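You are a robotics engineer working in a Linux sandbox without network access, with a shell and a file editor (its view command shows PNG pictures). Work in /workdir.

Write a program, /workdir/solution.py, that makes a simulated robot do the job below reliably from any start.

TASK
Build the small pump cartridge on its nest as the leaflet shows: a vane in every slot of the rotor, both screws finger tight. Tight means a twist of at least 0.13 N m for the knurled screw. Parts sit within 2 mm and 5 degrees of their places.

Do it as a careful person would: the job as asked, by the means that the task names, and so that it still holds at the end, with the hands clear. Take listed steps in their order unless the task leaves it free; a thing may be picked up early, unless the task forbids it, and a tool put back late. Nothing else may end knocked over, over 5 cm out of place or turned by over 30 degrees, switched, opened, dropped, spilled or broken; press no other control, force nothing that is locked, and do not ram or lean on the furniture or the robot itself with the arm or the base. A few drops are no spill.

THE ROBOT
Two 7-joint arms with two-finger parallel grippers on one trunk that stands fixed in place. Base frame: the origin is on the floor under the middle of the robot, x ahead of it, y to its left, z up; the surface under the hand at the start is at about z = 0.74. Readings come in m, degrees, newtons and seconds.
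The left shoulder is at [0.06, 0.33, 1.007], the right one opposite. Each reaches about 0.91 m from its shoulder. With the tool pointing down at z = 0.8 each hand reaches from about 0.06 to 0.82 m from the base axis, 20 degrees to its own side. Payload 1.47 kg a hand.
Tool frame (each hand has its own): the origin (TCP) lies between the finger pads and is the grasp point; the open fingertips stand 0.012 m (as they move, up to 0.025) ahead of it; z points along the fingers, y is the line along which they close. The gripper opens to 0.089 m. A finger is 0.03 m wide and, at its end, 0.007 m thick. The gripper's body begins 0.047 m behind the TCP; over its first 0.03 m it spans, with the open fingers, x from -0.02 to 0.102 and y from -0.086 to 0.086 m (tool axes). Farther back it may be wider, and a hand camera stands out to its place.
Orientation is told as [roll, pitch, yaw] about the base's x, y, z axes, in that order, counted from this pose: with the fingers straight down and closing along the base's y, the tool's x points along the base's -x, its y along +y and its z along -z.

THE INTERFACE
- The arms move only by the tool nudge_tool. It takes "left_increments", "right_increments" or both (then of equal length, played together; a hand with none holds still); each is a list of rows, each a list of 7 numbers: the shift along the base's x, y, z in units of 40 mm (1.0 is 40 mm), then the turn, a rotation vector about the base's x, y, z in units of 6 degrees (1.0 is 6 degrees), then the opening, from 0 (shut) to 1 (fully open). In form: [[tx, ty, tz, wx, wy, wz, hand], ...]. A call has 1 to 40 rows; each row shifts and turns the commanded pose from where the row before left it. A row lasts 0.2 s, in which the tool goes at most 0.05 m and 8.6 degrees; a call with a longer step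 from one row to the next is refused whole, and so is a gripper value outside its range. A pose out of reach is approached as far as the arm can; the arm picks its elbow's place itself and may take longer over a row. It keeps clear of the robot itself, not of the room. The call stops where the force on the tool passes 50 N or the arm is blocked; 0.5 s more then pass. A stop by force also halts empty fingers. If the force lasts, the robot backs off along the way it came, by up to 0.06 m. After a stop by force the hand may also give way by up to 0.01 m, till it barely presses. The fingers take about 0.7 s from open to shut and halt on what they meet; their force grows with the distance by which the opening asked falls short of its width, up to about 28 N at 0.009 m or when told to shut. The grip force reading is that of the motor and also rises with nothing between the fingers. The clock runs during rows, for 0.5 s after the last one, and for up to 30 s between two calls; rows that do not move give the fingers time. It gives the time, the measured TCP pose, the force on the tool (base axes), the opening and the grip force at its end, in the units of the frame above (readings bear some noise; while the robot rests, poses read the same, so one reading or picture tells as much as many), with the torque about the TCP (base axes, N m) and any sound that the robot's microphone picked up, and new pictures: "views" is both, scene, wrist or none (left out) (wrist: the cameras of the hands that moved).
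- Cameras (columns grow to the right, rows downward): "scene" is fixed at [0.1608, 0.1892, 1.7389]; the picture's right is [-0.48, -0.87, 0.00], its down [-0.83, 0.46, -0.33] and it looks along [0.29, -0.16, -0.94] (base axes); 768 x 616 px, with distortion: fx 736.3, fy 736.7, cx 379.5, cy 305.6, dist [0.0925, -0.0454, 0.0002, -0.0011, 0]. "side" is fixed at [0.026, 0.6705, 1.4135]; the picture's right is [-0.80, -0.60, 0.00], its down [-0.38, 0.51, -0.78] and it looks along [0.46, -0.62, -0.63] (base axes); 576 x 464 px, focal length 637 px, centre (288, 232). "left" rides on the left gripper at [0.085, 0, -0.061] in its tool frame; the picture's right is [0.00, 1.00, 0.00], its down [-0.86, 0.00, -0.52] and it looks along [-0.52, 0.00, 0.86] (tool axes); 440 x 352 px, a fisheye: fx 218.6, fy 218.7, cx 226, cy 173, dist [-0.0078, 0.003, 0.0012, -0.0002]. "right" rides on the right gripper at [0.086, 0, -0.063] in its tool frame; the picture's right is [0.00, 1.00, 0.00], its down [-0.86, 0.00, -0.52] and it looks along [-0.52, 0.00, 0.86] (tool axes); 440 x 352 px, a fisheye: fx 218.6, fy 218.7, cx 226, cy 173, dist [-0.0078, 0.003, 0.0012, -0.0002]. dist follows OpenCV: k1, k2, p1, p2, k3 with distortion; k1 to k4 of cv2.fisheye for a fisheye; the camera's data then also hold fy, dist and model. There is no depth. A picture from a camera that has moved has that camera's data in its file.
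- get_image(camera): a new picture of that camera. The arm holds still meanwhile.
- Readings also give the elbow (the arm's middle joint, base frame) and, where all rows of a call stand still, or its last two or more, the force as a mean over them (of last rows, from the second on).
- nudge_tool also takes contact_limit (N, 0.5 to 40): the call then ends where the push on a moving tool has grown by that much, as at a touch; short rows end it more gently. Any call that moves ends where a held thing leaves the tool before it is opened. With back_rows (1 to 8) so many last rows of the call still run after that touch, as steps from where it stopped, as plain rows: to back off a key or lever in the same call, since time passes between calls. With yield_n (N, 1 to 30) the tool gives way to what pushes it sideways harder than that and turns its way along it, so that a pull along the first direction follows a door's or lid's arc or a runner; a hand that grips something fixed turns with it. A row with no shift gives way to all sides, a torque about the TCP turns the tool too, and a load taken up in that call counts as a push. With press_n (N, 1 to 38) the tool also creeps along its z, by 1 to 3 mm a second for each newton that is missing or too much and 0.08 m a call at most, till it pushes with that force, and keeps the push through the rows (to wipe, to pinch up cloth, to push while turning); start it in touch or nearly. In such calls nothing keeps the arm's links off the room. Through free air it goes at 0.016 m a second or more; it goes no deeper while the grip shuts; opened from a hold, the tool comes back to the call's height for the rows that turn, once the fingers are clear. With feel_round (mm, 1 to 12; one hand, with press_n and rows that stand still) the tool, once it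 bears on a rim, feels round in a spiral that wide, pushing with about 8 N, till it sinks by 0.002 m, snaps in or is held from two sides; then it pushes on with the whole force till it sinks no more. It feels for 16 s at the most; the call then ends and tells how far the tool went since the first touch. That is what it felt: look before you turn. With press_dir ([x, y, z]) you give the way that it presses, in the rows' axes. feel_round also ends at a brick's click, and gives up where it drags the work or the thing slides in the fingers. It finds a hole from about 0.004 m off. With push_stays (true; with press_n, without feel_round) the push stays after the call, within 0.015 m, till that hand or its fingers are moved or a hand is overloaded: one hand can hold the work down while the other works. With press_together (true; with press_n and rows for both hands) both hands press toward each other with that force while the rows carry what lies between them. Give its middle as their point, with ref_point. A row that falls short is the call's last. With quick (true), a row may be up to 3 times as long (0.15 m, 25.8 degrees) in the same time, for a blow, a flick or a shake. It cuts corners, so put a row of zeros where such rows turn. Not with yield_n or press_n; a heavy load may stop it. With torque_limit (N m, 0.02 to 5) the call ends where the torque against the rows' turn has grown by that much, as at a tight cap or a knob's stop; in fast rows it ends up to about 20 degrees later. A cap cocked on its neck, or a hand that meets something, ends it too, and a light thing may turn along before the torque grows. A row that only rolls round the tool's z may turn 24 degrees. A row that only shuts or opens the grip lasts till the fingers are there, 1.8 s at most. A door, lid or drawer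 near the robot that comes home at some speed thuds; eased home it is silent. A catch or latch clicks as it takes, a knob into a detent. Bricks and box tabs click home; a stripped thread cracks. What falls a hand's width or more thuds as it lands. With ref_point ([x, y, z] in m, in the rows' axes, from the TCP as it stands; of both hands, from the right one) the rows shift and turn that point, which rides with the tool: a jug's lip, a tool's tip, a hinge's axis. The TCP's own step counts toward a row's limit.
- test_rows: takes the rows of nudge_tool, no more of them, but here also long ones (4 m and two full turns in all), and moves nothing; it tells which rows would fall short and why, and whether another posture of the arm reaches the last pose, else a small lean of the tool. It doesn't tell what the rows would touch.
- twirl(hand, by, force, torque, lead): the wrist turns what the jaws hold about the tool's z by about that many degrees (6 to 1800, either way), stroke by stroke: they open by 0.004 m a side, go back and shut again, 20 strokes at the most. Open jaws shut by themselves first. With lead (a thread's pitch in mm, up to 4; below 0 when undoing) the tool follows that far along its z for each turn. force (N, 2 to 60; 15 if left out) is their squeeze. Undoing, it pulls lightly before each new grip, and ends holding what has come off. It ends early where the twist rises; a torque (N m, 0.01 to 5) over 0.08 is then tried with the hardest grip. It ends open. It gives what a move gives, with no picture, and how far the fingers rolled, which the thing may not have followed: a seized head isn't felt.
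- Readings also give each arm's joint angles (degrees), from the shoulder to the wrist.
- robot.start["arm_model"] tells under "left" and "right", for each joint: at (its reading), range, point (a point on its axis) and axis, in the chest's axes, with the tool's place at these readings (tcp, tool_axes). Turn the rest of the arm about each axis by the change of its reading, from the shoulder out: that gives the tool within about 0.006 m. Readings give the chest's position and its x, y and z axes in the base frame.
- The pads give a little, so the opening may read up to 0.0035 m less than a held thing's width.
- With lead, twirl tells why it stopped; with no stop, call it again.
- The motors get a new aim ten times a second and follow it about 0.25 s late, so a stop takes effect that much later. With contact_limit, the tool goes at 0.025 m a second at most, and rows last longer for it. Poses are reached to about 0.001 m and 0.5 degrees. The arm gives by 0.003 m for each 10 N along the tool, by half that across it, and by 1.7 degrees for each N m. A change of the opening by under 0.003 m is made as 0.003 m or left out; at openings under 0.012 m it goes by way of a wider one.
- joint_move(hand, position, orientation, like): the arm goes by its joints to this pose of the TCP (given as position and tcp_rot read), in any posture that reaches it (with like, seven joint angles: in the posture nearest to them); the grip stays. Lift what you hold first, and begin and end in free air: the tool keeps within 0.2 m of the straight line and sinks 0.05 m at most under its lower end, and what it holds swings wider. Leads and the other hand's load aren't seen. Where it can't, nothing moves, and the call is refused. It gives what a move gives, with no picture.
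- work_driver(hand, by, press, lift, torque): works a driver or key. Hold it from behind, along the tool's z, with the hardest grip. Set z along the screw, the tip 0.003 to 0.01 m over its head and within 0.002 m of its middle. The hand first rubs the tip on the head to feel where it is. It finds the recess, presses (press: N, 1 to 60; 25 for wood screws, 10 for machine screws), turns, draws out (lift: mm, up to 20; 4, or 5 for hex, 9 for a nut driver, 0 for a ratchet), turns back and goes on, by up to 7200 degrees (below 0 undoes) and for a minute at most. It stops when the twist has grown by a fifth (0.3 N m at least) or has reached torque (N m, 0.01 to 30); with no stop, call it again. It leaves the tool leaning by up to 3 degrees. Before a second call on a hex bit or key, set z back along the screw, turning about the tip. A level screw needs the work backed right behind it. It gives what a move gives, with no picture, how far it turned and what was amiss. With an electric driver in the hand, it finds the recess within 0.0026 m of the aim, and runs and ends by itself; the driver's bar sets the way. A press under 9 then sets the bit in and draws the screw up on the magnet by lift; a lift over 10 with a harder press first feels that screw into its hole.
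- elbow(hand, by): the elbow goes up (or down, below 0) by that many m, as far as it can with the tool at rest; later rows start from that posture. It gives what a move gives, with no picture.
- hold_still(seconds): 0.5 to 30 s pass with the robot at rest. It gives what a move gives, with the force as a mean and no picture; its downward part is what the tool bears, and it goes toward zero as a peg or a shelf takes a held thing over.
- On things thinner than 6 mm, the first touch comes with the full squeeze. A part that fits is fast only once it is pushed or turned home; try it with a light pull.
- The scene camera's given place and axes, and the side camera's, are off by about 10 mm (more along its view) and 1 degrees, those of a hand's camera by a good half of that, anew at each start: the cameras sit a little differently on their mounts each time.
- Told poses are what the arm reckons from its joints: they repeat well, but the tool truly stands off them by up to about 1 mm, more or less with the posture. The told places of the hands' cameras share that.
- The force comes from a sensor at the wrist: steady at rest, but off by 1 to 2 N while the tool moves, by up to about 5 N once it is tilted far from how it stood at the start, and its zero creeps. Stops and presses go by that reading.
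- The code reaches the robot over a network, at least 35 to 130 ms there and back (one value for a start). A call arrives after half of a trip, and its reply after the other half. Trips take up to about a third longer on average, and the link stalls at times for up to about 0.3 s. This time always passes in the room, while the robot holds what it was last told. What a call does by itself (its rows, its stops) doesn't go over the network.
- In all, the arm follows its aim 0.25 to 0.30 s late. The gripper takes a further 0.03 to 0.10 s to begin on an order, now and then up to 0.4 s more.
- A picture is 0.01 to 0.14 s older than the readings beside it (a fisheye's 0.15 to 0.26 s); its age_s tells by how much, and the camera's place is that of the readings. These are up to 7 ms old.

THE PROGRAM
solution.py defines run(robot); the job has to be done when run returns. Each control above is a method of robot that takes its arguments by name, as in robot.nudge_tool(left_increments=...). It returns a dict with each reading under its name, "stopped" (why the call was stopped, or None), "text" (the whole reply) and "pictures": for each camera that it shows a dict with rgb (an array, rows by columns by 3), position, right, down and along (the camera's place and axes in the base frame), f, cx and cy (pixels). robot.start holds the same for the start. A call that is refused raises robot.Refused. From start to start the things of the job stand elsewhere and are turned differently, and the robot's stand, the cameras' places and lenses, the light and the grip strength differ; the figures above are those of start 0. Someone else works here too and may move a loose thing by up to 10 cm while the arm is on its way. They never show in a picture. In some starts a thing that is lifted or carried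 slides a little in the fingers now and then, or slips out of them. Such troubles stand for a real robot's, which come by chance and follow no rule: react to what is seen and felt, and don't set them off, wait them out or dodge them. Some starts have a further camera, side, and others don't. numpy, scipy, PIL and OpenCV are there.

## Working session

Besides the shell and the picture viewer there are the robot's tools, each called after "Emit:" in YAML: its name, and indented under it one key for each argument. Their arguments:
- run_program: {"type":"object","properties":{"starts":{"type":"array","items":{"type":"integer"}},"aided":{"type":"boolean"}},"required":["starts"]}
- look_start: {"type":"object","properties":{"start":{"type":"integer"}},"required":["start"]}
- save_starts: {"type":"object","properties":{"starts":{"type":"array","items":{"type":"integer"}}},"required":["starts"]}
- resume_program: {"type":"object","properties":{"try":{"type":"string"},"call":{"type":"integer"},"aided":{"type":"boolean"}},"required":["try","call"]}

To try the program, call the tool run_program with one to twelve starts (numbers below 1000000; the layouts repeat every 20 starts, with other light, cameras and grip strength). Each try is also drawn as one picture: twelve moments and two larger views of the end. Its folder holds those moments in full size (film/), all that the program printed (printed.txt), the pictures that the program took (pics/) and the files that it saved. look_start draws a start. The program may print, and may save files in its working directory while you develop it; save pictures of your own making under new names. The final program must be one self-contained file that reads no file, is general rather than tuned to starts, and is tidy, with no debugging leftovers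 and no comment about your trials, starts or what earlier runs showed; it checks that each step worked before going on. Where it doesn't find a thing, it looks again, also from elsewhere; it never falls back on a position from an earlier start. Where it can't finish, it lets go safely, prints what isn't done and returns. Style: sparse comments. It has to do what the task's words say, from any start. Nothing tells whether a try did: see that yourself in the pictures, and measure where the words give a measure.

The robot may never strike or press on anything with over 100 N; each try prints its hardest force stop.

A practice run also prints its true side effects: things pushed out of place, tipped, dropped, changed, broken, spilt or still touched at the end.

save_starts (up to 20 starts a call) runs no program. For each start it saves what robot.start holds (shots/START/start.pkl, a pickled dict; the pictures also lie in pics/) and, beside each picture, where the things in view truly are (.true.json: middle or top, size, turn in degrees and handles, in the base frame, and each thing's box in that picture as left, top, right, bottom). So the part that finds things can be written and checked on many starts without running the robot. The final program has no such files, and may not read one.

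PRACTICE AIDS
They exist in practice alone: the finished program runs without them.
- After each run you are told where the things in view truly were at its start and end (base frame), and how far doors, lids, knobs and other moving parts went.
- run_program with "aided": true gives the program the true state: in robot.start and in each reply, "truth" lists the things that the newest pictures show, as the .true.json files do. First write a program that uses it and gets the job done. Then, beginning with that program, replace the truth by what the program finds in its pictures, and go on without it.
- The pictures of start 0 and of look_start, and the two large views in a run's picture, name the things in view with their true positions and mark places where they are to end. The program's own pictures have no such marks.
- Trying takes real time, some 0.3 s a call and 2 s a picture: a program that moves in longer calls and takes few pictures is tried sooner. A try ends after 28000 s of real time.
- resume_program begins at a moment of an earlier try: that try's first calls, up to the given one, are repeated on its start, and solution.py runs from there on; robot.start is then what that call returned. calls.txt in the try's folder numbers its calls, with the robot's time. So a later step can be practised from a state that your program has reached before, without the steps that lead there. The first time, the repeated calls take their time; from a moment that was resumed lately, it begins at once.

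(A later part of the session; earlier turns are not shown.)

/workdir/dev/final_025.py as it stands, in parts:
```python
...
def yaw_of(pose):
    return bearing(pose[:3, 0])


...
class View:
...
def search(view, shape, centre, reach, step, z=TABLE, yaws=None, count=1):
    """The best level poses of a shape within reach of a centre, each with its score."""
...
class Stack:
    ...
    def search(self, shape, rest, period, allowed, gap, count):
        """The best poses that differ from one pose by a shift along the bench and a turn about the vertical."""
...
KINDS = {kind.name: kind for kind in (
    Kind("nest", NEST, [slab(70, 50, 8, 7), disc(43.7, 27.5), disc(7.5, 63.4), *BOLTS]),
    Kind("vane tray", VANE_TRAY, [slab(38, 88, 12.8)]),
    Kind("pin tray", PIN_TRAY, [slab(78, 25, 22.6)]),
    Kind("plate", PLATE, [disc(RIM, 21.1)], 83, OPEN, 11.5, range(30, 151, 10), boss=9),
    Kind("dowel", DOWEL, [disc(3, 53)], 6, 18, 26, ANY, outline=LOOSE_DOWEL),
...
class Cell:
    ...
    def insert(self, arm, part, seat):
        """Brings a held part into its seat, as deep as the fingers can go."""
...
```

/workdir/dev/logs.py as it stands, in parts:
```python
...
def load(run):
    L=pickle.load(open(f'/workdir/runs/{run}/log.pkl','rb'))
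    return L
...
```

Emit:
run_program:
  starts: [38,39,40,41,42,43,44,45,46,47,48,49]

```text
start 38: the program ran to its end; ended at 992 s after 416 calls; force stops 0; side effects: none; picture: runs/025_start38/film.png
truly, at the start (base frame, m): outlet plate middle [0.433, -0.031, 0.75], turned 14.0 degrees; small cam ring middle [0.657, 0.296, 0.752], turned -53.0 degrees; slotted rotor middle [0.648, 0.135, 0.752], turned -57.0 degrees; small vane middle [0.431, -0.16, 0.757], turned -9.0 degrees; small vane middle [0.426, -0.193, 0.757], turned -9.0 degrees; small vane middle [0.42, -0.227, 0.757], turned -9.0 degrees; small vane middle [0.415, -0.26, 0.757], turned -9.0 degrees; small vane middle [0.41, -0.294, 0.757], turned -9.0 degrees; small vane middle [0.471, -0.166, 0.757], turned -9.0 degrees; small vane middle [0.465, -0.199, 0.757], turned -9.0 degrees; small vane middle [0.46, -0.233, 0.757], turned -9.0 degrees; small vane middle [0.454, -0.267, 0.757], turned -9.0 degrees; small vane middle [0.449, -0.3, 0.757], turned -9.0 degrees; inlet cover middle [0.512, 0.116, 0.753], turned 85.0 degrees; short dowel middle [0.646, -0.026, 0.771], turned -80.0 degrees; short dowel middle [0.654, -0.066, 0.771], turned -80.0 degrees
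truly, at the end (base frame, m): outlet plate middle [0.55, -0.001, 0.77], turned 91.0 degrees; small cam ring middle [0.55, -0.001, 0.792], turned -90.0 degrees; slotted rotor middle [0.55, 0.0, 0.792], turned -91.0 degrees; small vane middle [0.53, 0.007, 0.792], turned -19.0 degrees; small vane middle [0.537, -0.017, 0.792], turned 53.0 degrees; small vane middle [0.527, -0.007, 0.792], turned 20.0 degrees; small vane middle [0.571, -0.007, 0.792], turned -19.0 degrees; small vane middle [0.57, 0.006, 0.792], turned 17.0 degrees; small vane middle [0.538, 0.017, 0.792], turned -55.0 degrees; small vane middle [0.563, -0.018, 0.792], turned -55.0 degrees; small vane middle [0.55, -0.022, 0.792], turned 89.0 degrees; small vane middle [0.55, 0.021, 0.792], turned 89.0 degrees; small vane middle [0.563, 0.017, 0.792], turned 53.0 degrees; inlet cover middle [0.55, 0.0, 0.817], turned 90.0 degrees; short dowel middle [0.586, 0.0, 0.797], turned -90.0 degrees; short dowel middle [0.515, -0.001, 0.798], turned -97.0 degrees
The cartridge is built and both screws are tight.

start 39: the program ran to its end; ended at 1089 s after 425 calls; force stops 0; side effects: none; picture: runs/025_start39/film.png
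truly, at the start (base frame, m): outlet plate middle [0.36, 0.062, 0.75], turned 85.0 degrees; small cam ring middle [0.381, 0.211, 0.752], turned 34.0 degrees; slotted rotor middle [0.553, 0.187, 0.752], turned 29.0 degrees; small vane middle [0.453, -0.111, 0.757], turned 0.0 degrees; small vane middle [0.453, -0.145, 0.757], turned 0.0 degrees; small vane middle [0.453, -0.179, 0.757], turned 0.0 degrees; small vane middle [0.454, -0.213, 0.757], turned 0.0 degrees; small vane middle [0.454, -0.247, 0.757], turned 0.0 degrees; small vane middle [0.493, -0.111, 0.757], turned 0.0 degrees; small vane middle [0.493, -0.145, 0.757], turned 0.0 degrees; small vane middle [0.493, -0.179, 0.757], turned 0.0 degrees; small vane middle [0.494, -0.213, 0.757], turned 0.0 degrees; small vane middle [0.494, -0.247, 0.757], turned 0.0 degrees; inlet cover middle [0.584, 0.304, 0.753], turned -94.0 degrees; short dowel middle [0.595, 0.001, 0.771], turned -108.0 degrees; short dowel middle [0.583, -0.037, 0.771], turned -108.0 degrees
truly, at the end (base frame, m): outlet plate middle [0.5, 0.05, 0.77], turned 89.0 degrees; small cam ring middle [0.5, 0.05, 0.792], turned 89.0 degrees; slotted rotor middle [0.5, 0.05, 0.792], turned 16.0 degrees; small vane middle [0.501, 0.071, 0.792], turned 88.0 degrees; small vane middle [0.487, 0.033, 0.792], turned 52.0 degrees; small vane middle [0.499, 0.027, 0.792], turned 87.0 degrees; small vane middle [0.512, 0.032, 0.792], turned -56.0 degrees; small vane middle [0.488, 0.068, 0.792], turned -56.0 degrees; small vane middle [0.48, 0.044, 0.792], turned 16.0 degrees; small vane middle [0.521, 0.056, 0.792], turned 16.0 degrees; small vane middle [0.48, 0.057, 0.792], turned -20.0 degrees; small vane middle [0.521, 0.042, 0.792],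 turned -20.0 degrees; small vane middle [0.514, 0.067, 0.792], turned 52.0 degrees; inlet cover middle [0.5, 0.05, 0.817], turned 89.0 degrees; short dowel middle [0.536, 0.049, 0.797], turned -91.0 degrees; short dowel middle [0.464, 0.05, 0.797], turned -104.0 degrees
The cartridge is built and both screws are tight.

start 40: the program ran to its end; ended at 1244 s after 510 calls; force stops 0; side effects: none; picture: runs/025_start40/film.png
truly, at the start (base frame, m): outlet plate middle [0.439, 0.147, 0.75], turned -46.0 degrees; small cam ring middle [0.578, 0.389, 0.752], turned 142.0 degrees; slotted rotor middle [0.582, -0.06, 0.752], turned 71.0 degrees; small vane middle [0.412, -0.025, 0.757], turned -28.0 degrees; small vane middle [0.396, -0.055, 0.757], turned -28.0 degrees; small vane middle [0.38, -0.085, 0.757], turned -28.0 degrees; small vane middle [0.364, -0.115, 0.757], turned -28.0 degrees; small vane middle [0.348, -0.145, 0.757], turned -28.0 degrees; small vane middle [0.447, -0.044, 0.757], turned -28.0 degrees; small vane middle [0.431, -0.074, 0.757], turned -28.0 degrees; small vane middle [0.415, -0.104, 0.757], turned -28.0 degrees; small vane middle [0.399, -0.134, 0.757], turned -28.0 degrees; small vane middle [0.383, -0.164, 0.757], turned -28.0 degrees; inlet cover middle [0.587, 0.235, 0.753], turned -130.0 degrees; short dowel middle [0.531, -0.146, 0.771], turned -76.0 degrees; short dowel middle [0.541, -0.185, 0.771], turned -76.0 degrees
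truly, at the end (base frame, m): outlet plate middle [0.5, 0.049, 0.77], turned -92.0 degrees; small cam ring middle [0.5, 0.049, 0.792], turned 88.0 degrees; slotted rotor middle [0.5, 0.05, 0.792], turned 88.0 degrees; small vane middle [0.513, 0.066, 0.792], turned 52.0 degrees; small vane middle [0.521, 0.042, 0.792], turned -20.0 degrees; small vane middle [0.479, 0.057, 0.792], turned -20.0 degrees; small vane middle [0.52, 0.055, 0.792], turned 16.0 degrees; small vane middle [0.48, 0.044, 0.792], turned 16.0 degrees; small vane middle [0.488, 0.067, 0.792], turned -56.0 degrees; small vane middle [0.512, 0.032, 0.792], turned -56.0 degrees; small vane middle [0.499, 0.028, 0.792], turned -93.0 degrees; small vane middle [0.487, 0.033, 0.792], turned 52.0 degrees; small vane middle [0.501, 0.071, 0.792], turned -92.0 degrees; inlet cover middle [0.5, 0.05, 0.817], turned -92.0 degrees; short dowel middle [0.465, 0.051, 0.797], turned -60.0 degrees; short dowel middle [0.536, 0.048, 0.797], turned -87.0 degrees
The cartridge is built and both screws are tight.

start 41: the program ran to its end; ended at 1047 s after 432 calls; force stops 0; side effects: none; picture: runs/025_start41/film.png
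truly, at the start (base frame, m): outlet plate middle [0.603, -0.002, 0.75], turned 171.0 degrees; small cam ring middle [0.373, -0.066, 0.752], turned -1.0 degrees; slotted rotor middle [0.563, 0.124, 0.752], turned -102.0 degrees; small vane middle [0.391, -0.155, 0.757], turned -13.0 degrees; small vane middle [0.384, -0.188, 0.757], turned -13.0 degrees; small vane middle [0.376, -0.221, 0.757], turned -13.0 degrees; small vane middle [0.369, -0.254, 0.757], turned -13.0 degrees; small vane middle [0.361, -0.287, 0.757], turned -13.0 degrees; small vane middle [0.43, -0.163, 0.757], turned -13.0 degrees; small vane middle [0.423, -0.196, 0.757], turned -13.0 degrees; small vane middle [0.415, -0.23, 0.757], turned -13.0 degrees; small vane middle [0.408, -0.263, 0.757], turned -13.0 degrees; small vane middle [0.401, -0.296, 0.757], turned -13.0 degrees; inlet cover middle [0.458, 0.204, 0.753], turned 93.0 degrees; short dowel middle [0.601, -0.104, 0.771], turned -115.0 degrees; short dowel middle [0.584, -0.14, 0.771], turned -115.0 degrees
truly, at the end (base frame, m): outlet plate middle [0.5, 0.0, 0.77], turned -90.0 degrees; small cam ring middle [0.5, 0.0, 0.792], turned -90.0 degrees; slotted rotor middle [0.5, 0.0, 0.792], turned -91.0 degrees; small vane middle [0.521, -0.007, 0.792], turned -19.0 degrees; small vane middle [0.487, -0.018, 0.792], turned 53.0 degrees; small vane middle [0.52, 0.006, 0.792], turned 19.0 degrees; small vane middle [0.479, -0.007, 0.792], turned 18.0 degrees; small vane middle [0.479, 0.007, 0.792], turned -19.0 degrees; small vane middle [0.488, 0.018, 0.792], turned -55.0 degrees; small vane middle [0.513, -0.018, 0.792], turned -54.0 degrees; small vane middle [0.5, -0.022, 0.792], turned 90.0 degrees; small vane middle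 [0.5, 0.021, 0.792], turned 89.0 degrees; small vane middle [0.513, 0.017, 0.792], turned 53.0 degrees; inlet cover middle [0.5, 0.0, 0.817], turned 91.0 degrees; short dowel middle [0.536, 0.0, 0.797], turned -90.0 degrees; short dowel middle [0.465, 0.0, 0.797], turned -90.0 degrees
The cartridge is built and both screws are tight.

start 42: the program ran to its end; ended at 1069 s after 433 calls; force stops 0; side effects: none; picture: runs/025_start42/film.png
truly, at the start (base frame, m): outlet plate middle [0.694, 0.096, 0.75], turned -153.0 degrees; small cam ring middle [0.484, 0.252, 0.752], turned 72.0 degrees; slotted rotor middle [0.508, 0.069, 0.752], turned 98.0 degrees; small vane middle [0.487, -0.042, 0.757], turned -15.0 degrees; small vane middle [0.478, -0.075, 0.757], turned -15.0 degrees; small vane middle [0.469, -0.108, 0.757], turned -15.0 degrees; small vane middle [0.46, -0.14, 0.757], turned -15.0 degrees; small vane middle [0.451, -0.173, 0.757], turned -15.0 degrees; small vane middle [0.525, -0.052, 0.757], turned -15.0 degrees; small vane middle [0.516, -0.085, 0.757], turned -15.0 degrees; small vane middle [0.508, -0.118, 0.757], turned -15.0 degrees; small vane middle [0.499, -0.151, 0.757], turned -15.0 degrees; small vane middle [0.49, -0.184, 0.757], turned -15.0 degrees; inlet cover middle [0.625, 0.36, 0.753], turned 166.0 degrees; short dowel middle [0.612, -0.065, 0.771], turned -88.0 degrees; short dowel middle [0.613, -0.105, 0.771], turned -88.0 degrees
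truly, at the end (base frame, m): outlet plate middle [0.6, 0.099, 0.77], turned -90.0 degrees; small cam ring middle [0.6, 0.099, 0.792], turned 90.0 degrees; slotted rotor middle [0.6, 0.1, 0.792], turned 89.0 degrees; small vane middle [0.588, 0.082, 0.792], turned 53.0 degrees; small vane middle [0.58, 0.093, 0.792], turned 17.0 degrees; small vane middle [0.58, 0.106, 0.792], turned -19.0 degrees; small vane middle [0.62, 0.106, 0.792], turned 18.0 degrees; small vane middle [0.622, 0.092, 0.792], turned -18.0 degrees; small vane middle [0.613, 0.081, 0.792], turned -54.0 degrees; small vane middle [0.6, 0.078, 0.792], turned 89.0 degrees; small vane middle [0.588, 0.117, 0.792], turned -55.0 degrees; small vane middle [0.6, 0.121, 0.792], turned 90.0 degrees; small vane middle [0.613, 0.117, 0.792], turned 54.0 degrees; inlet cover middle [0.601, 0.1, 0.817], turned 90.0 degrees; short dowel middle [0.565, 0.099, 0.797], turned -92.0 degrees; short dowel middle [0.636, 0.099, 0.797], turned -91.0 degrees
The cartridge is built and both screws are tight.

start 43: the program ran to its end; ended at 1145 s after 448 calls; force stops 0; side effects: none; picture: runs/025_start43/film.png
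truly, at the start (base frame, m): outlet plate middle [0.453, 0.114, 0.75], turned -148.0 degrees; small cam ring middle [0.672, 0.435, 0.752], turned -93.0 degrees; slotted rotor middle [0.67, -0.104, 0.752], turned 150.0 degrees; small vane middle [0.39, -0.036, 0.757], turned 11.0 degrees; small vane middle [0.397, -0.069, 0.757], turned 11.0 degrees; small vane middle [0.403, -0.103, 0.757], turned 11.0 degrees; small vane middle [0.409, -0.136, 0.757], turned 11.0 degrees; small vane middle [0.416, -0.169, 0.757], turned 11.0 degrees; small vane middle [0.429, -0.028, 0.757], turned 11.0 degrees; small vane middle [0.436, -0.062, 0.757], turned 11.0 degrees; small vane middle [0.442, -0.095, 0.757], turned 11.0 degrees; small vane middle [0.449, -0.129, 0.757], turned 11.0 degrees; small vane middle [0.455, -0.162, 0.757], turned 11.0 degrees; inlet cover middle [0.645, 0.153, 0.753], turned 31.0 degrees; short dowel middle [0.544, -0.096, 0.771], turned -79.0 degrees; short dowel middle [0.551, -0.136, 0.771], turned -79.0 degrees
truly, at the end (base frame, m): outlet plate middle [0.55, 0.1, 0.77], turned -90.0 degrees; small cam ring middle [0.55, 0.1, 0.792], turned -91.0 degrees; slotted rotor middle [0.55, 0.1, 0.792], turned 162.0 degrees; small vane middle [0.565, 0.119, 0.792], turned 54.0 degrees; small vane middle [0.55, 0.121, 0.792], turned 90.0 degrees; small vane middle [0.549, 0.078, 0.792], turned 90.0 degrees; small vane middle [0.562, 0.082, 0.792], turned -54.0 degrees; small vane middle [0.537, 0.117, 0.792], turned -55.0 degrees; small vane middle [0.57, 0.106, 0.792], turned 18.0 degrees; small vane middle [0.571, 0.092, 0.792], turned -18.0 degrees; small vane middle [0.527, 0.092, 0.792], turned 19.0 degrees; small vane middle [0.53,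 0.106, 0.792], turned -18.0 degrees; small vane middle [0.537, 0.082, 0.792], turned 54.0 degrees; inlet cover middle [0.55, 0.1, 0.817], turned 89.0 degrees; short dowel middle [0.515, 0.1, 0.797], turned -94.0 degrees; short dowel middle [0.586, 0.099, 0.797], turned -110.0 degrees
The cartridge is built and both screws are tight.

start 44: the program ran to its end; ended at 1038 s after 426 calls; force stops 0; side effects: none; picture: runs/025_start44/film.png
truly, at the start (base frame, m): outlet plate middle [0.676, 0.41, 0.75], turned -60.0 degrees; small cam ring middle [0.535, 0.366, 0.752], turned 56.0 degrees; slotted rotor middle [0.501, 0.093, 0.752], turned 118.0 degrees; small vane middle [0.576, -0.108, 0.757], turned -27.0 degrees; small vane middle [0.561, -0.138, 0.757], turned -27.0 degrees; small vane middle [0.545, -0.169, 0.757], turned -27.0 degrees; small vane middle [0.53, -0.199, 0.757], turned -27.0 degrees; small vane middle [0.514, -0.229, 0.757], turned -27.0 degrees; small vane middle [0.612, -0.126, 0.757], turned -27.0 degrees; small vane middle [0.596, -0.157, 0.757], turned -27.0 degrees; small vane middle [0.581, -0.187, 0.757], turned -27.0 degrees; small vane middle [0.565, -0.217, 0.757], turned -27.0 degrees; small vane middle [0.55, -0.247, 0.757], turned -27.0 degrees; inlet cover middle [0.523, 0.2, 0.753], turned -85.0 degrees; short dowel middle [0.711, 0.001, 0.771], turned -103.0 degrees; short dowel middle [0.702, -0.038, 0.771], turned -103.0 degrees
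truly, at the end (base frame, m): outlet plate middle [0.6, 0.049, 0.77], turned -90.0 degrees; small cam ring middle [0.6, 0.049, 0.792], turned 90.0 degrees; slotted rotor middle [0.6, 0.05, 0.792], turned 126.0 degrees; small vane middle [0.613, 0.068, 0.792], turned 53.0 degrees; small vane middle [0.621, 0.043, 0.792], turned -19.0 degrees; small vane middle [0.579, 0.057, 0.792], turned -18.0 degrees; small vane middle [0.58, 0.043, 0.792], turned 18.0 degrees; small vane middle [0.62, 0.056, 0.792], turned 18.0 degrees; small vane middle [0.587, 0.067, 0.792], turned -54.0 degrees; small vane middle [0.613, 0.032, 0.792], turned -55.0 degrees; small vane middle [0.6, 0.071, 0.792], turned -91.0 degrees; small vane middle [0.6, 0.028, 0.792], turned -91.0 degrees; small vane middle [0.586, 0.031, 0.792], turned 53.0 degrees; inlet cover middle [0.6, 0.05, 0.817], turned -90.0 degrees; short dowel middle [0.636, 0.049, 0.797], turned -104.0 degrees; short dowel middle [0.565, 0.049, 0.797], turned -91.0 degrees
The cartridge is built and both screws are tight.

start 45: the program ran to its end; ended at 1047 s after 433 calls; force stops 0; side effects: none; picture: runs/025_start45/film.png
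truly, at the start (base frame, m): outlet plate middle [0.587, 0.167, 0.75], turned -97.0 degrees; small cam ring middle [0.516, 0.385, 0.752], turned -107.0 degrees; slotted rotor middle [0.759, 0.097, 0.752], turned 96.0 degrees; small vane middle [0.561, -0.038, 0.757], turned -18.0 degrees; small vane middle [0.55, -0.07, 0.757], turned -18.0 degrees; small vane middle [0.54, -0.103, 0.757], turned -18.0 degrees; small vane middle [0.53, -0.135, 0.757], turned -18.0 degrees; small vane middle [0.52, -0.167, 0.757], turned -18.0 degrees; small vane middle [0.599, -0.05, 0.757], turned -18.0 degrees; small vane middle [0.589, -0.082, 0.757], turned -18.0 degrees; small vane middle [0.578, -0.115, 0.757], turned -18.0 degrees; small vane middle [0.568, -0.147, 0.757], turned -18.0 degrees; small vane middle [0.558, -0.18, 0.757], turned -18.0 degrees; inlet cover middle [0.687, 0.323, 0.753], turned -50.0 degrees; short dowel middle [0.683, -0.057, 0.771], turned -62.0 degrees; short dowel middle [0.702, -0.093, 0.771], turned -62.0 degrees
truly, at the end (base frame, m): outlet plate middle [0.65, 0.05, 0.77], turned -90.0 degrees; small cam ring middle [0.65, 0.05, 0.792], turned -89.0 degrees; slotted rotor middle [0.65, 0.05, 0.792], turned 90.0 degrees; small vane middle [0.662, 0.067, 0.792], turned 54.0 degrees; small vane middle [0.629, 0.056, 0.792], turned -18.0 degrees; small vane middle [0.63, 0.043, 0.792], turned 18.0 degrees; small vane middle [0.671, 0.043, 0.792], turned -19.0 degrees; small vane middle [0.67, 0.056, 0.792], turned 18.0 degrees; small vane middle [0.637, 0.067, 0.792], turned -54.0 degrees; small vane middle [0.663, 0.032, 0.792], turned -54.0 degrees; small vane middle [0.65, 0.027, 0.792], turned -91.0 degrees; small vane middle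 [0.637, 0.032, 0.792], turned 54.0 degrees; small vane middle [0.65, 0.072, 0.792], turned 90.0 degrees; inlet cover middle [0.65, 0.049, 0.817], turned -90.0 degrees; short dowel middle [0.615, 0.049, 0.797], turned -29.0 degrees; short dowel middle [0.686, 0.05, 0.798], turned 0.0 degrees
The cartridge is built and both screws are tight.

start 46: the program ran to its end; ended at 1115 s after 478 calls; force stops 0; side effects: none; picture: runs/025_start46/film.png
truly, at the start (base frame, m): outlet plate middle [0.632, 0.242, 0.75], turned -45.0 degrees; small cam ring middle [0.596, 0.382, 0.752], turned 95.0 degrees; slotted rotor middle [0.486, 0.162, 0.752], turned -64.0 degrees; small vane middle [0.434, -0.075, 0.757], turned 1.0 degrees; small vane middle [0.435, -0.109, 0.757], turned 1.0 degrees; small vane middle [0.435, -0.143, 0.757], turned 1.0 degrees; small vane middle [0.436, -0.177, 0.757], turned 1.0 degrees; small vane middle [0.437, -0.211, 0.757], turned 1.0 degrees; small vane middle [0.474, -0.074, 0.757], turned 1.0 degrees; small vane middle [0.475, -0.108, 0.757], turned 1.0 degrees; small vane middle [0.475, -0.142, 0.757], turned 1.0 degrees; small vane middle [0.476, -0.176, 0.757], turned 1.0 degrees; small vane middle [0.477, -0.21, 0.757], turned 1.0 degrees; inlet cover middle [0.643, 0.043, 0.753], turned -135.0 degrees; short dowel middle [0.65, -0.129, 0.771], turned -75.0 degrees; short dowel middle [0.661, -0.168, 0.771], turned -75.0 degrees
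truly, at the end (base frame, m): outlet plate middle [0.55, 0.05, 0.77], turned -90.0 degrees; small cam ring middle [0.55, 0.049, 0.792], turned 91.0 degrees; slotted rotor middle [0.55, 0.05, 0.792], turned -55.0 degrees; small vane middle [0.537, 0.033, 0.792], turned 55.0 degrees; small vane middle [0.55, 0.029, 0.792], turned 90.0 degrees; small vane middle [0.55, 0.072, 0.792], turned 89.0 degrees; small vane middle [0.538, 0.067, 0.792], turned -54.0 degrees; small vane middle [0.563, 0.032, 0.792], turned -54.0 degrees; small vane middle [0.529, 0.043, 0.792], turned 17.0 degrees; small vane middle [0.53, 0.057, 0.792], turned -19.0 degrees; small vane middle [0.57, 0.057, 0.792], turned 18.0 degrees; small vane middle [0.57, 0.043, 0.792], turned -18.0 degrees; small vane middle [0.564, 0.069, 0.792], turned 54.0 degrees; inlet cover middle [0.55, 0.049, 0.817], turned -89.0 degrees; short dowel middle [0.515, 0.049, 0.798], turned -68.0 degrees; short dowel middle [0.586, 0.05, 0.798], turned -89.0 degrees
The cartridge is built and both screws are tight.

start 47: the program ran to its end; ended at 1048 s after 407 calls; force stops 0; side effects: none; picture: runs/025_start47/film.png
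truly, at the start (base frame, m): outlet plate middle [0.604, 0.1, 0.75], turned -120.0 degrees; small cam ring middle [0.445, 0.275, 0.752], turned -139.0 degrees; slotted rotor middle [0.407, -0.061, 0.752], turned 58.0 degrees; small vane middle [0.447, -0.151, 0.757], turned -15.0 degrees; small vane middle [0.438, -0.184, 0.757], turned -15.0 degrees; small vane middle [0.429, -0.217, 0.757], turned -15.0 degrees; small vane middle [0.42, -0.25, 0.757], turned -15.0 degrees; small vane middle [0.412, -0.283, 0.757], turned -15.0 degrees; small vane middle [0.485, -0.162, 0.757], turned -15.0 degrees; small vane middle [0.477, -0.195, 0.757], turned -15.0 degrees; small vane middle [0.468, -0.227, 0.757], turned -15.0 degrees; small vane middle [0.459, -0.26, 0.757], turned -15.0 degrees; small vane middle [0.45, -0.293, 0.757], turned -15.0 degrees; inlet cover middle [0.602, 0.35, 0.753], turned -61.0 degrees; short dowel middle [0.573, -0.206, 0.771], turned -100.0 degrees; short dowel middle [0.566, -0.245, 0.771], turned -100.0 degrees
truly, at the end (base frame, m): outlet plate middle [0.55, 0.0, 0.77], turned -89.0 degrees; small cam ring middle [0.55, 0.0, 0.792], turned -89.0 degrees; slotted rotor middle [0.55, 0.0, 0.792], turned 53.0 degrees; small vane middle [0.563, 0.017, 0.792], turned 53.0 degrees; small vane middle [0.537, -0.017, 0.792], turned 53.0 degrees; small vane middle [0.572, 0.007, 0.792], turned 17.0 degrees; small vane middle [0.53, -0.006, 0.792], turned 17.0 degrees; small vane middle [0.53, 0.007, 0.792], turned -19.0 degrees; small vane middle [0.562, -0.017, 0.792], turned -55.0 degrees; small vane middle [0.55, -0.022, 0.792], turned -91.0 degrees; small vane middle [0.538, 0.017, 0.792], turned -55.0 degrees; small vane middle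 [0.55, 0.022, 0.792], turned 89.0 degrees; small vane middle [0.571, -0.007, 0.792], turned -19.0 degrees; inlet cover middle [0.55, 0.0, 0.817], turned -90.0 degrees; short dowel middle [0.515, 0.0, 0.798], turned -90.0 degrees; short dowel middle [0.586, 0.0, 0.797], turned -91.0 degrees
The cartridge is built and both screws are tight.

start 48: the program ran to its end; ended at 1133 s after 466 calls; force stops 0; side effects: none; picture: runs/025_start48/film.png
truly, at the start (base frame, m): outlet plate middle [0.552, 0.072, 0.75], turned -97.0 degrees; small cam ring middle [0.518, 0.368, 0.752], turned 151.0 degrees; slotted rotor middle [0.586, 0.178, 0.752], turned -12.0 degrees; small vane middle [0.506, -0.062, 0.757], turned -3.0 degrees; small vane middle [0.504, -0.096, 0.757], turned -3.0 degrees; small vane middle [0.502, -0.13, 0.757], turned -3.0 degrees; small vane middle [0.5, -0.164, 0.757], turned -3.0 degrees; small vane middle [0.498, -0.198, 0.757], turned -3.0 degrees; small vane middle [0.546, -0.065, 0.757], turned -3.0 degrees; small vane middle [0.544, -0.099, 0.757], turned -3.0 degrees; small vane middle [0.542, -0.133, 0.757], turned -3.0 degrees; small vane middle [0.54, -0.167, 0.757], turned -3.0 degrees; small vane middle [0.538, -0.2, 0.757], turned -3.0 degrees; inlet cover middle [0.681, 0.404, 0.753], turned 132.0 degrees; short dowel middle [0.661, -0.143, 0.771], turned -61.0 degrees; short dowel middle [0.68, -0.178, 0.771], turned -61.0 degrees
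truly, at the end (base frame, m): outlet plate middle [0.65, 0.049, 0.77], turned -91.0 degrees; small cam ring middle [0.65, 0.049, 0.792], turned 89.0 degrees; slotted rotor middle [0.65, 0.05, 0.792], turned -17.0 degrees; small vane middle [0.663, 0.067, 0.792], turned 55.0 degrees; small vane middle [0.63, 0.056, 0.792], turned -18.0 degrees; small vane middle [0.671, 0.043, 0.792], turned -18.0 degrees; small vane middle [0.671, 0.056, 0.792], turned 19.0 degrees; small vane middle [0.629, 0.042, 0.792], turned 18.0 degrees; small vane middle [0.663, 0.032, 0.792], turned -54.0 degrees; small vane middle [0.651, 0.028, 0.792], turned 90.0 degrees; small vane middle [0.638, 0.067, 0.792], turned -53.0 degrees; small vane middle [0.637, 0.031, 0.792], turned 54.0 degrees; inlet cover middle [0.65, 0.049, 0.817], turned 88.0 degrees; short dowel middle [0.614, 0.05, 0.797], turned -29.0 degrees; short dowel middle [0.686, 0.048, 0.798], turned -5.0 degrees; knurled screw middle [0.626, 0.075, 0.81], turned -94.0 degrees
The cartridge is built and both screws are tight.

start 49: the program ran to its end; ended at 101 s after 39 calls; force stops 0; side effects: none; picture: runs/025_start49/film.png
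truly, at the start (base frame, m): outlet plate middle [0.395, 0.063, 0.75], turned 179.0 degrees; small cam ring middle [0.487, 0.429, 0.752], turned -41.0 degrees; slotted rotor middle [0.477, 0.161, 0.752], turned -159.0 degrees; small vane middle [0.366, -0.127, 0.757], turned 9.0 degrees; small vane middle [0.372, -0.161, 0.757], turned 9.0 degrees; small vane middle [0.377, -0.195, 0.757], turned 9.0 degrees; small vane middle [0.383, -0.228, 0.757], turned 9.0 degrees; small vane middle [0.388, -0.262, 0.757], turned 9.0 degrees; small vane middle [0.406, -0.121, 0.757], turned 9.0 degrees; small vane middle [0.411, -0.154, 0.757], turned 9.0 degrees; small vane middle [0.417, -0.188, 0.757], turned 9.0 degrees; small vane middle [0.422, -0.222, 0.757], turned 9.0 degrees; small vane middle [0.428, -0.255, 0.757], turned 9.0 degrees; inlet cover middle [0.562, 0.274, 0.753], turned -105.0 degrees; short dowel middle [0.509, -0.068, 0.771], turned -71.0 degrees; short dowel middle [0.521, -0.106, 0.771], turned -71.0 degrees
truly, at the end (base frame, m): outlet plate middle [0.395, 0.063, 0.75], turned 179.0 degrees; small cam ring middle [0.487, 0.429, 0.752], turned -41.0 degrees; slotted rotor middle [0.477, 0.161, 0.752], turned -159.0 degrees; small vane middle [0.366, -0.127, 0.757], turned 9.0 degrees; small vane middle [0.372, -0.161, 0.757], turned 9.0 degrees; small vane middle [0.377, -0.195, 0.757], turned 9.0 degrees; small vane middle [0.383, -0.228, 0.757], turned 9.0 degrees; small vane middle [0.388, -0.262, 0.757], turned 9.0 degrees; small vane middle [0.406, -0.121, 0.757], turned 9.0 degrees; small vane middle [0.411, -0.154, 0.757], turned 9.0 degrees; small vane middle [0.417, -0.188, 0.757], turned 9.0 degrees; small vane middle [0.422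, -0.222, 0.757], turned 9.0 degrees; small vane middle [0.428, -0.255, 0.757], turned 9.0 degrees; inlet cover middle [0.562, 0.274, 0.753], turned -105.0 degrees; knurled screw middle [0.534, -0.144, 0.781], turned -71.0 degrees; knurled screw middle [0.547, -0.181, 0.781], turned -71.0 degrees
Stopped: the right camera does not find the nest. Not done: find the parts, fit the port plate, fit the dowels, fit the ring, fit the rotor, fit the vanes, fit the cover, put in the screws, tighten the screws.
```

View /workdir/runs/025_start49/film.png

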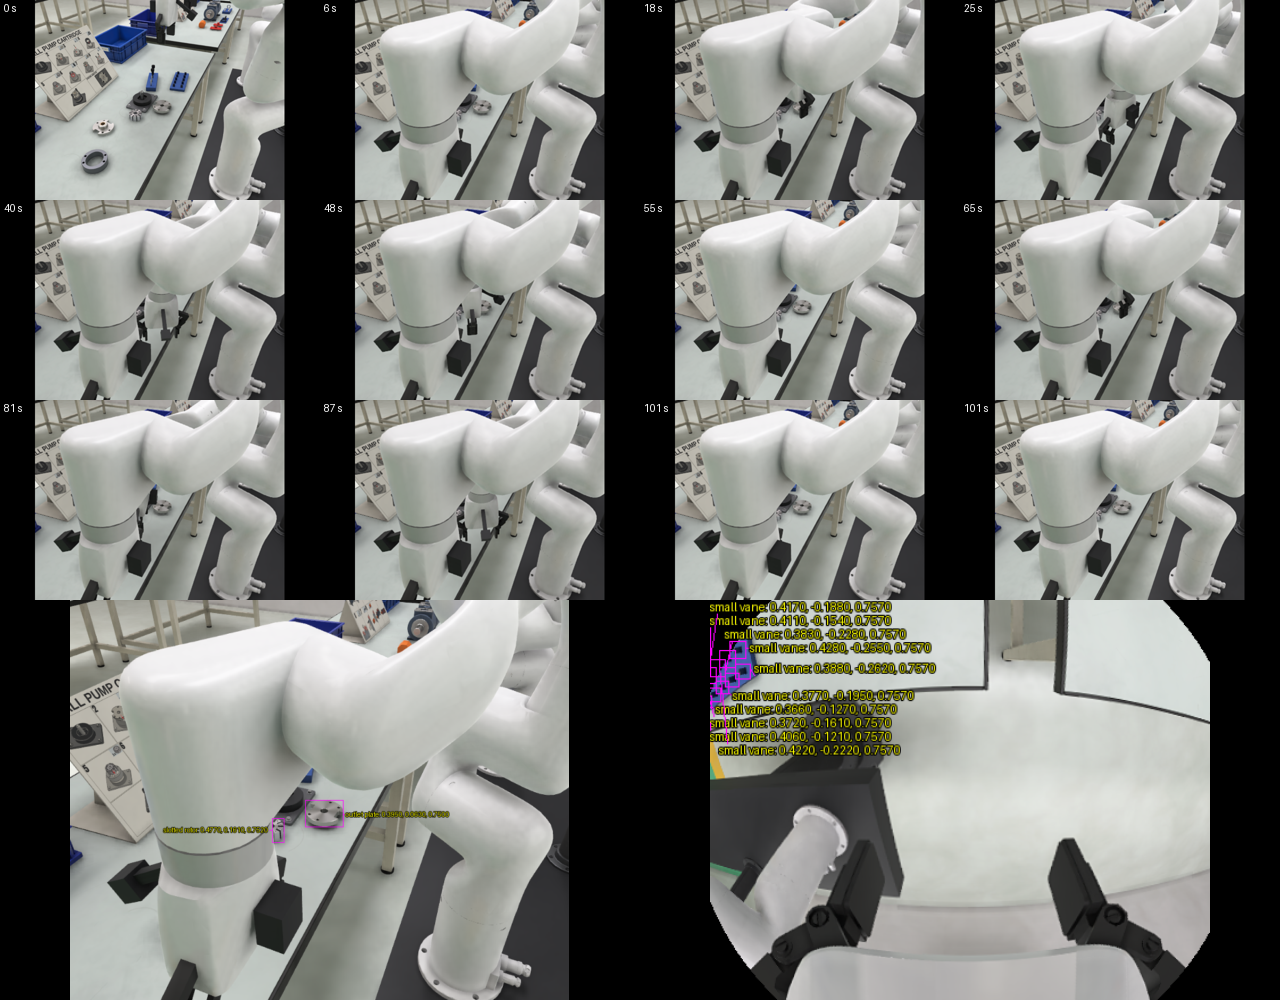

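```bash
cd /workdir; ls runs/025_start49 runs/025_start49/pics | head -60; cut -c1-200 runs/025_start49/calls.txt | head -45
```

```text
runs/025_start49:
calls.txt
film
film.png
pics
printed.txt
solution.py

runs/025_start49/pics:
000_left.json
000_left.png
000_right.json
000_right.png
000_scene.json
000_scene.png
000_side.json
000_side.png
004_scene.json
004_scene.png
008_right.json
008_right.png
011_right.json
011_right.png
013_right.json
013_right.png
016_right.json
016_right.png
019_right.json
019_right.png
021_right.json
021_right.png
024_right.json
024_right.png
029_scene.json
029_scene.png
033_right.json
033_right.png
036_right.json
036_right.png
038_right.json
038_right.png
041_right.json
041_right.png
044_right.json
044_right.png
046_right.json
046_right.png
049_right.json
049_right.png
1 2.8 s joint_move
2 6.2 s joint_move
3 6.3 s get_image
4 18.1 s joint_move
5 19.6 s nudge_tool
6 19.7 s get_image
7 24.5 s nudge_tool
8 24.6 s get_image
9 29.0 s nudge_tool
10 29.1 s get_image
11 34.2 s nudge_tool
12 34.5 s get_image
13 39.6 s nudge_tool
14 39.7 s get_image
15 43.6 s nudge_tool
16 43.7 s get_image
17 47.6 s nudge_tool
18 47.7 s get_image
19 49.8 s joint_move
20 51.2 s nudge_tool
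21 54.5 s joint_move
22 54.5 s get_image
23 65.1 s joint_move
24 66.6 s nudge_tool
25 66.7 s get_image
26 71.5 s nudge_tool
27 71.6 s get_image
28 76.1 s nudge_tool
29 76.2 s get_image
30 81.5 s nudge_tool
31 81.6 s get_image
32 86.8 s nudge_tool
33 86.9 s get_image
34 90.8 s nudge_tool
35 90.8 s get_image
36 94.6 s nudge_tool
37 94.7 s get_image
38 97.3 s nudge_tool
39 100.8 s joint_move
```

```bash
cd /workdir && python3 - <<'E'
import cv2, numpy as np
p='runs/025_start49/pics/'
a=cv2.imread(p+'004_scene.png')
ims=[cv2.imread(p+f'{n:03d}_right.png') for n in (8,11,13,16,19,21)]
g=np.vstack([np.hstack(ims[:3]),np.hstack(ims[3:])])
top=np.zeros((616,g.shape[1],3),np.uint8); top[:,:768]=a
cv2.imwrite('dev/v/a.png',np.vstack([top,g]))
E
cat > /tmp/s49.py <<'E'
import sys, json, cv2, numpy as np
sys.path.insert(0,'/workdir')
import importlib.util
spec=importlib.util.spec_from_file_location('S','/workdir/dev/final_025.py'); S=importlib.util.module_from_spec(spec); spec.loader.exec_module(S)
np.set_printoptions(suppress=True,precision=2,linewidth=200)
def pic(n):
    d=json.load(open(f'/workdir/runs/025_start49/pics/{n}.json')); d['rgb']=cv2.imread(f'/workdir/runs/025_start49/pics/{n}.png')[...,::-1]; return d
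print(list(pic('004_scene').keys()))
for n in ('004_scene','029_scene'):
    v=S.View(pic(n))
    for name in ("nest", "plate", "ring", "rotor", "cover"):
        print(name,[(round(s,2),p[:2,3].round().tolist(),round(S.yaw_of(p))) for s,p in S.search(v,S.KINDS[name].shape,S.BENCH_CENTRE,S.BENCH_REACH,1.6,count=4)])
E
python3 /tmp/s49.py
```

```text
['position', 'right', 'down', 'along', 'f', 'cx', 'cy', 'fy', 'dist', 'model', 'age_s', 'rgb']
nest [(0.36, [364.0, 355.0], 90), (0.29, [386.0, 96.0], 2), (0.25, [360.0, 403.0], 92), (0.23, [362.0, 259.0], 90)]
plate [(0.65, [407.0, 60.0], 0), (0.29, [397.0, 88.0], 127), (0.22, [642.0, 395.0], 140), (0.21, [346.0, 392.0], 114)]
ring [(0.43, [405.0, 64.0], 0), (0.35, [396.0, 92.0], 83), (0.24, [623.0, 404.0], 88), (0.24, [344.0, 393.0], 114)]
rotor [(0.25, [488.0, 160.0], 24), (0.2, [407.0, 64.0], 6), (0.15, [418.0, 49.0], 6), (0.14, [482.0, 137.0], 30)]
cover [(0.4, [412.0, 49.0], 0), (0.24, [402.0, 78.0], 127), (0.21, [464.0, 124.0], 97), (0.2, [480.0, 99.0], 13)]
nest [(0.36, [364.0, 355.0], 90), (0.29, [386.0, 96.0], 2), (0.24, [360.0, 403.0], 92), (0.23, [636.0, 392.0], 146)]
plate [(0.66, [407.0, 60.0], 0), (0.28, [397.0, 88.0], 127), (0.22, [644.0, 393.0], 136), (0.21, [359.0, 390.0], 127)]
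ring [(0.43, [405.0, 64.0], 0), (0.35, [397.0, 91.0], 83), (0.24, [623.0, 403.0], 127), (0.23, [344.0, 395.0], 114)]
rotor [(0.27, [490.0, 160.0], 24), (0.2, [407.0, 64.0], 6), (0.15, [418.0, 49.0], 6), (0.15, [482.0, 137.0], 30)]
cover [(0.41, [412.0, 49.0], 0), (0.24, [402.0, 78.0], 127), (0.21, [480.0, 99.0], 13), (0.2, [464.0, 124.0], 97)]
```

View /workdir/dev/v/a.png

```text
The path /workdir/dev/v/a.png does not exist. Please provide a valid path.
```

```bash
cd /workdir && cat dev/pv.py | head -20; mkdir -p dev/v; python3 - <<'E'
import cv2, numpy as np
p='runs/025_start49/pics/'
a=cv2.imread(p+'004_scene.png')
ims=[cv2.imread(p+f'{n:03d}_right.png') for n in (8,11,13,16,19,21)]
g=np.vstack([np.hstack(ims[:3]),np.hstack(ims[3:])])
top=np.zeros((616,g.shape[1],3),np.uint8); top[:,:768]=a
b=cv2.imread(p+'000_scene.png'); top[:443,768:]=cv2.resize(b,(552,443))
print(cv2.imwrite('dev/v/a.png',np.vstack([top,g])))
E
```

```text
# pv.py RUN scale cols calls...
from logs import *
run=sys.argv[1]; L=load(run); ims=[];lab=[]
for a in sys.argv[4:]:
    i=int(a)
    while L[i][0]!='get_image': i+=1
    p=pic(L[i][2],L[i][1]['camera']); ims.append(p['rgb'][...,::-1].copy()); lab.append(f'{run} {i}')
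mont(ims,'/workdir/v/a.png',int(sys.argv[3]),float(sys.argv[2]),lab)
True
```

View /workdir/dev/v/a.png

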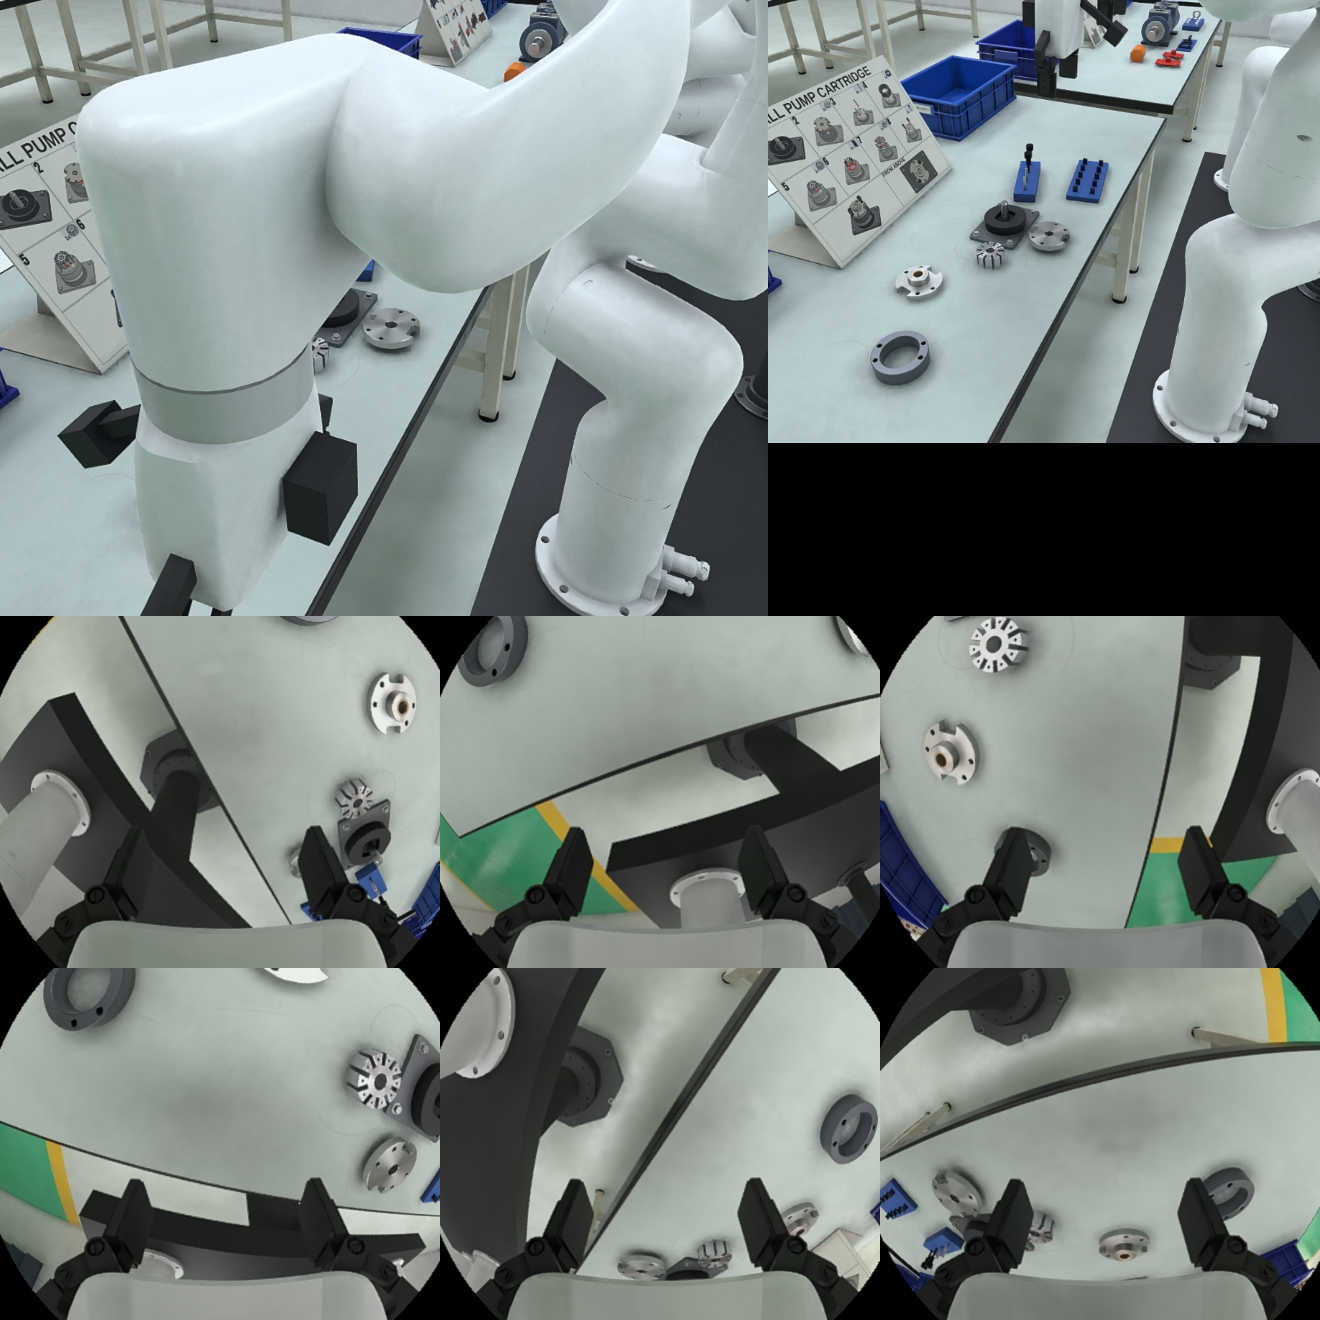

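```bash
cd /workdir && python3 - <<'E'
import glob, json, re, os
seen={}
for f in glob.glob('runs/*/pics/000_scene.json')+glob.glob('shots/*/pics/*scene.json'):
    m=re.search(r'start(\d+)',f) or re.search(r'shots/(\d+)',f)
    n=int(m.group(1))
    if n in seen: continue
    d=json.load(open(f)); s=f.replace('scene','side'); s=json.load(open(s)) if os.path.exists(s) else None
    seen[n]=([round(x,2) for x in d['position']],[round(x,2) for x in d['along']],round(d['f']), s and [round(x,2) for x in s['position']], s and round(s['f']))
for n in sorted(seen): print(n,*seen[n])
E
ls shots | wc -l; ls shots/0 shots/0/pics
```

```text
0 [0.16, 0.19, 1.74] [0.29, -0.16, -0.94] 736 [0.03, 0.67, 1.41] 637
1 [0.2, -0.11, 1.75] [0.25, 0.06, -0.97] 641 [1.07, -0.26, 1.47] 508
2 [0.36, 0.18, 1.78] [0.17, -0.16, -0.97] 662 [0.44, -0.44, 1.6] 609
3 [0.05, -0.04, 2.09] [0.31, 0.07, -0.95] 813 [0.31, 0.75, 1.54] 590
4 [0.35, 0.09, 1.79] [0.26, -0.05, -0.96] 646 [0.44, -0.55, 1.52] 496
5 [0.34, 0.1, 1.73] [0.28, -0.07, -0.96] 771 [0.26, -0.84, 1.56] 637
6 [0.68, 0.03, 1.77] [-0.17, 0.03, -0.98] 650 [0.31, -0.62, 1.4] 524
7 [0.16, 0.15, 2.09] [0.27, -0.11, -0.96] 813 [0.3, 0.67, 1.46] 529
8 [0.08, -0.06, 2.06] [0.37, 0.08, -0.92] 813 [0.36, 0.68, 1.56] 543
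9 [0.1, -0.03, 1.74] [0.34, 0.06, -0.94] 654 [0.16, 0.78, 1.42] 501
10 [0.42, 0.33, 1.74] [0.2, -0.27, -0.94] 700 [-0.35, -0.36, 1.57] 637
11 [0.31, -0.05, 1.77] [0.17, 0.04, -0.98] 707 [0.1, 0.63, 1.41] 539
12 [0.46, 0.04, 2.12] [-0.1, -0.01, -0.99] 813 [-0.02, -0.41, 1.51] 632
13 [0.11, 0.02, 1.68] [0.38, 0.0, -0.93] 720 [0.42, 0.76, 1.33] 530
14 [0.4, 0.08, 1.74] [0.21, -0.19, -0.96] 678 [1.06, -0.04, 1.61] 515
15 [0.38, 0.16, 1.76] [0.25, -0.06, -0.97] 696 [0.29, 0.77, 1.47] 586
16 [0.31, -0.01, 1.76] [0.23, 0.06, -0.97] 666 [0.45, 0.66, 1.48] 516
17 [0.25, -0.13, 1.69] [0.26, 0.18, -0.95] 586 [1.09, 0.28, 1.44] 518
18 [0.34, -0.04, 1.79] [0.16, -0.01, -0.99] 657 [1.11, 0.06, 1.53] 552
19 [0.56, -0.1, 1.73] [-0.13, 0.17, -0.98] 721 [0.21, 0.55, 1.55] 637
20 [0.12, 0.14, 2.1] [0.25, -0.04, -0.97] 813 [0.26, 0.78, 1.4] 538
21 [0.23, -0.29, 1.72] [0.27, 0.3, -0.91] 710 [0.16, 0.55, 1.47] 637
22 [0.17, 0.26, 2.08] [0.28, -0.19, -0.94] 813 [0.45, -0.64, 1.37] 555
23 [0.66, -0.12, 2.11] [-0.13, 0.13, -0.98] 813 [0.27, -0.51, 1.51] 622
24 [0.33, 0.06, 1.79] [0.23, -0.0, -0.97] 688 [0.42, -0.58, 1.48] 507
25 [0.4, 0.2, 1.75] [0.13, -0.17, -0.98] 595 [0.3, 0.79, 1.34] 504
26 [0.41, -0.25, 1.72] [0.18, 0.29, -0.94] 749 [0.1, -0.86, 1.58] 637
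27 [0.14, -0.02, 2.09] [0.28, 0.01, -0.96] 813 [0.1, -0.4, 1.57] 578
28 [0.38, 0.04, 1.77] [0.18, 0.02, -0.98] 640 [0.4, 0.72, 1.51] 501
29 [0.02, -0.04, 2.09] [0.32, 0.04, -0.95] 813 [0.13, 0.78, 1.38] 514
30 [0.35, 0.27, 1.74] [0.19, -0.15, -0.97] 639 [0.6, -0.32, 2.05] 637
31 [0.19, -0.09, 1.73] [0.3, 0.08, -0.95] 734 [0.14, 0.67, 1.38] 527
32 [0.35, -0.11, 2.17] [0.02, 0.1, -1.0] 813 [0.06, 0.83, 1.14] 571
33 [0.14, 0.0, 1.69] [0.34, 0.03, -0.94] 692 [-0.32, -0.48, 1.65] 637
34 [0.36, -0.31, 1.73] [0.25, 0.23, -0.94] 589 [0.37, 0.41, 1.6] 575
35 [0.41, 0.17, 1.76] [0.23, -0.11, -0.97] 714 [0.27, 0.71, 1.48] 584
36 [0.29, -0.16, 1.74] [0.2, 0.26, -0.94] 675 [-0.23, -0.6, 1.65] 637
37 [0.67, 0.16, 1.73] [-0.23, -0.1, -0.97] 594 [0.19, 0.61, 1.52] 613
38 [0.54, -0.08, 1.82] [-0.09, 0.03, -1.0] 610 [0.27, -1.0, 1.63] 637
39 [0.13, -0.15, 1.71] [0.38, 0.19, -0.91] 746 [0.44, 0.75, 1.33] 538
40 [0.08, 0.09, 1.72] [0.38, -0.04, -0.92] 813 [0.02, 0.73, 1.34] 637
41 [0.54, -0.1, 2.14] [-0.06, 0.04, -1.0] 813 [0.26, 0.73, 1.17] 542
42 [0.28, -0.12, 1.72] [0.27, 0.14, -0.95] 553 [0.23, 0.72, 1.39] 545
43 [0.28, 0.04, 1.79] [0.17, 0.01, -0.98] 680 [-0.04, 0.72, 1.37] 637
44 [0.68, 0.14, 1.8] [-0.17, -0.08, -0.98] 715 [0.36, -0.39, 1.65] 502
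45 [0.43, -0.04, 1.74] [0.17, 0.08, -0.98] 680 [1.2, 0.21, 1.48] 531
46 [0.33, -0.02, 1.77] [0.16, 0.02, -0.99] 644 [0.69, -0.45, 1.57] 512
47 [0.19, 0.14, 2.09] [0.24, -0.11, -0.96] 813 [0.39, 0.68, 1.48] 512
48 [0.41, 0.09, 1.79] [0.16, -0.01, -0.99] 689 [0.24, 0.74, 1.39] 515
49 [0.09, 0.82, 1.36] [0.33, -0.75, -0.57] 693 [0.56, 0.14, 2.17] 637
20
shots/0:
pics
start.pkl

shots/0/pics:
000_left.json
000_left.png
000_left.true.json
000_right.json
000_right.png
000_right.true.json
000_scene.json
000_scene.png
000_scene.true.json
000_side.json
000_side.png
000_side.true.json
```

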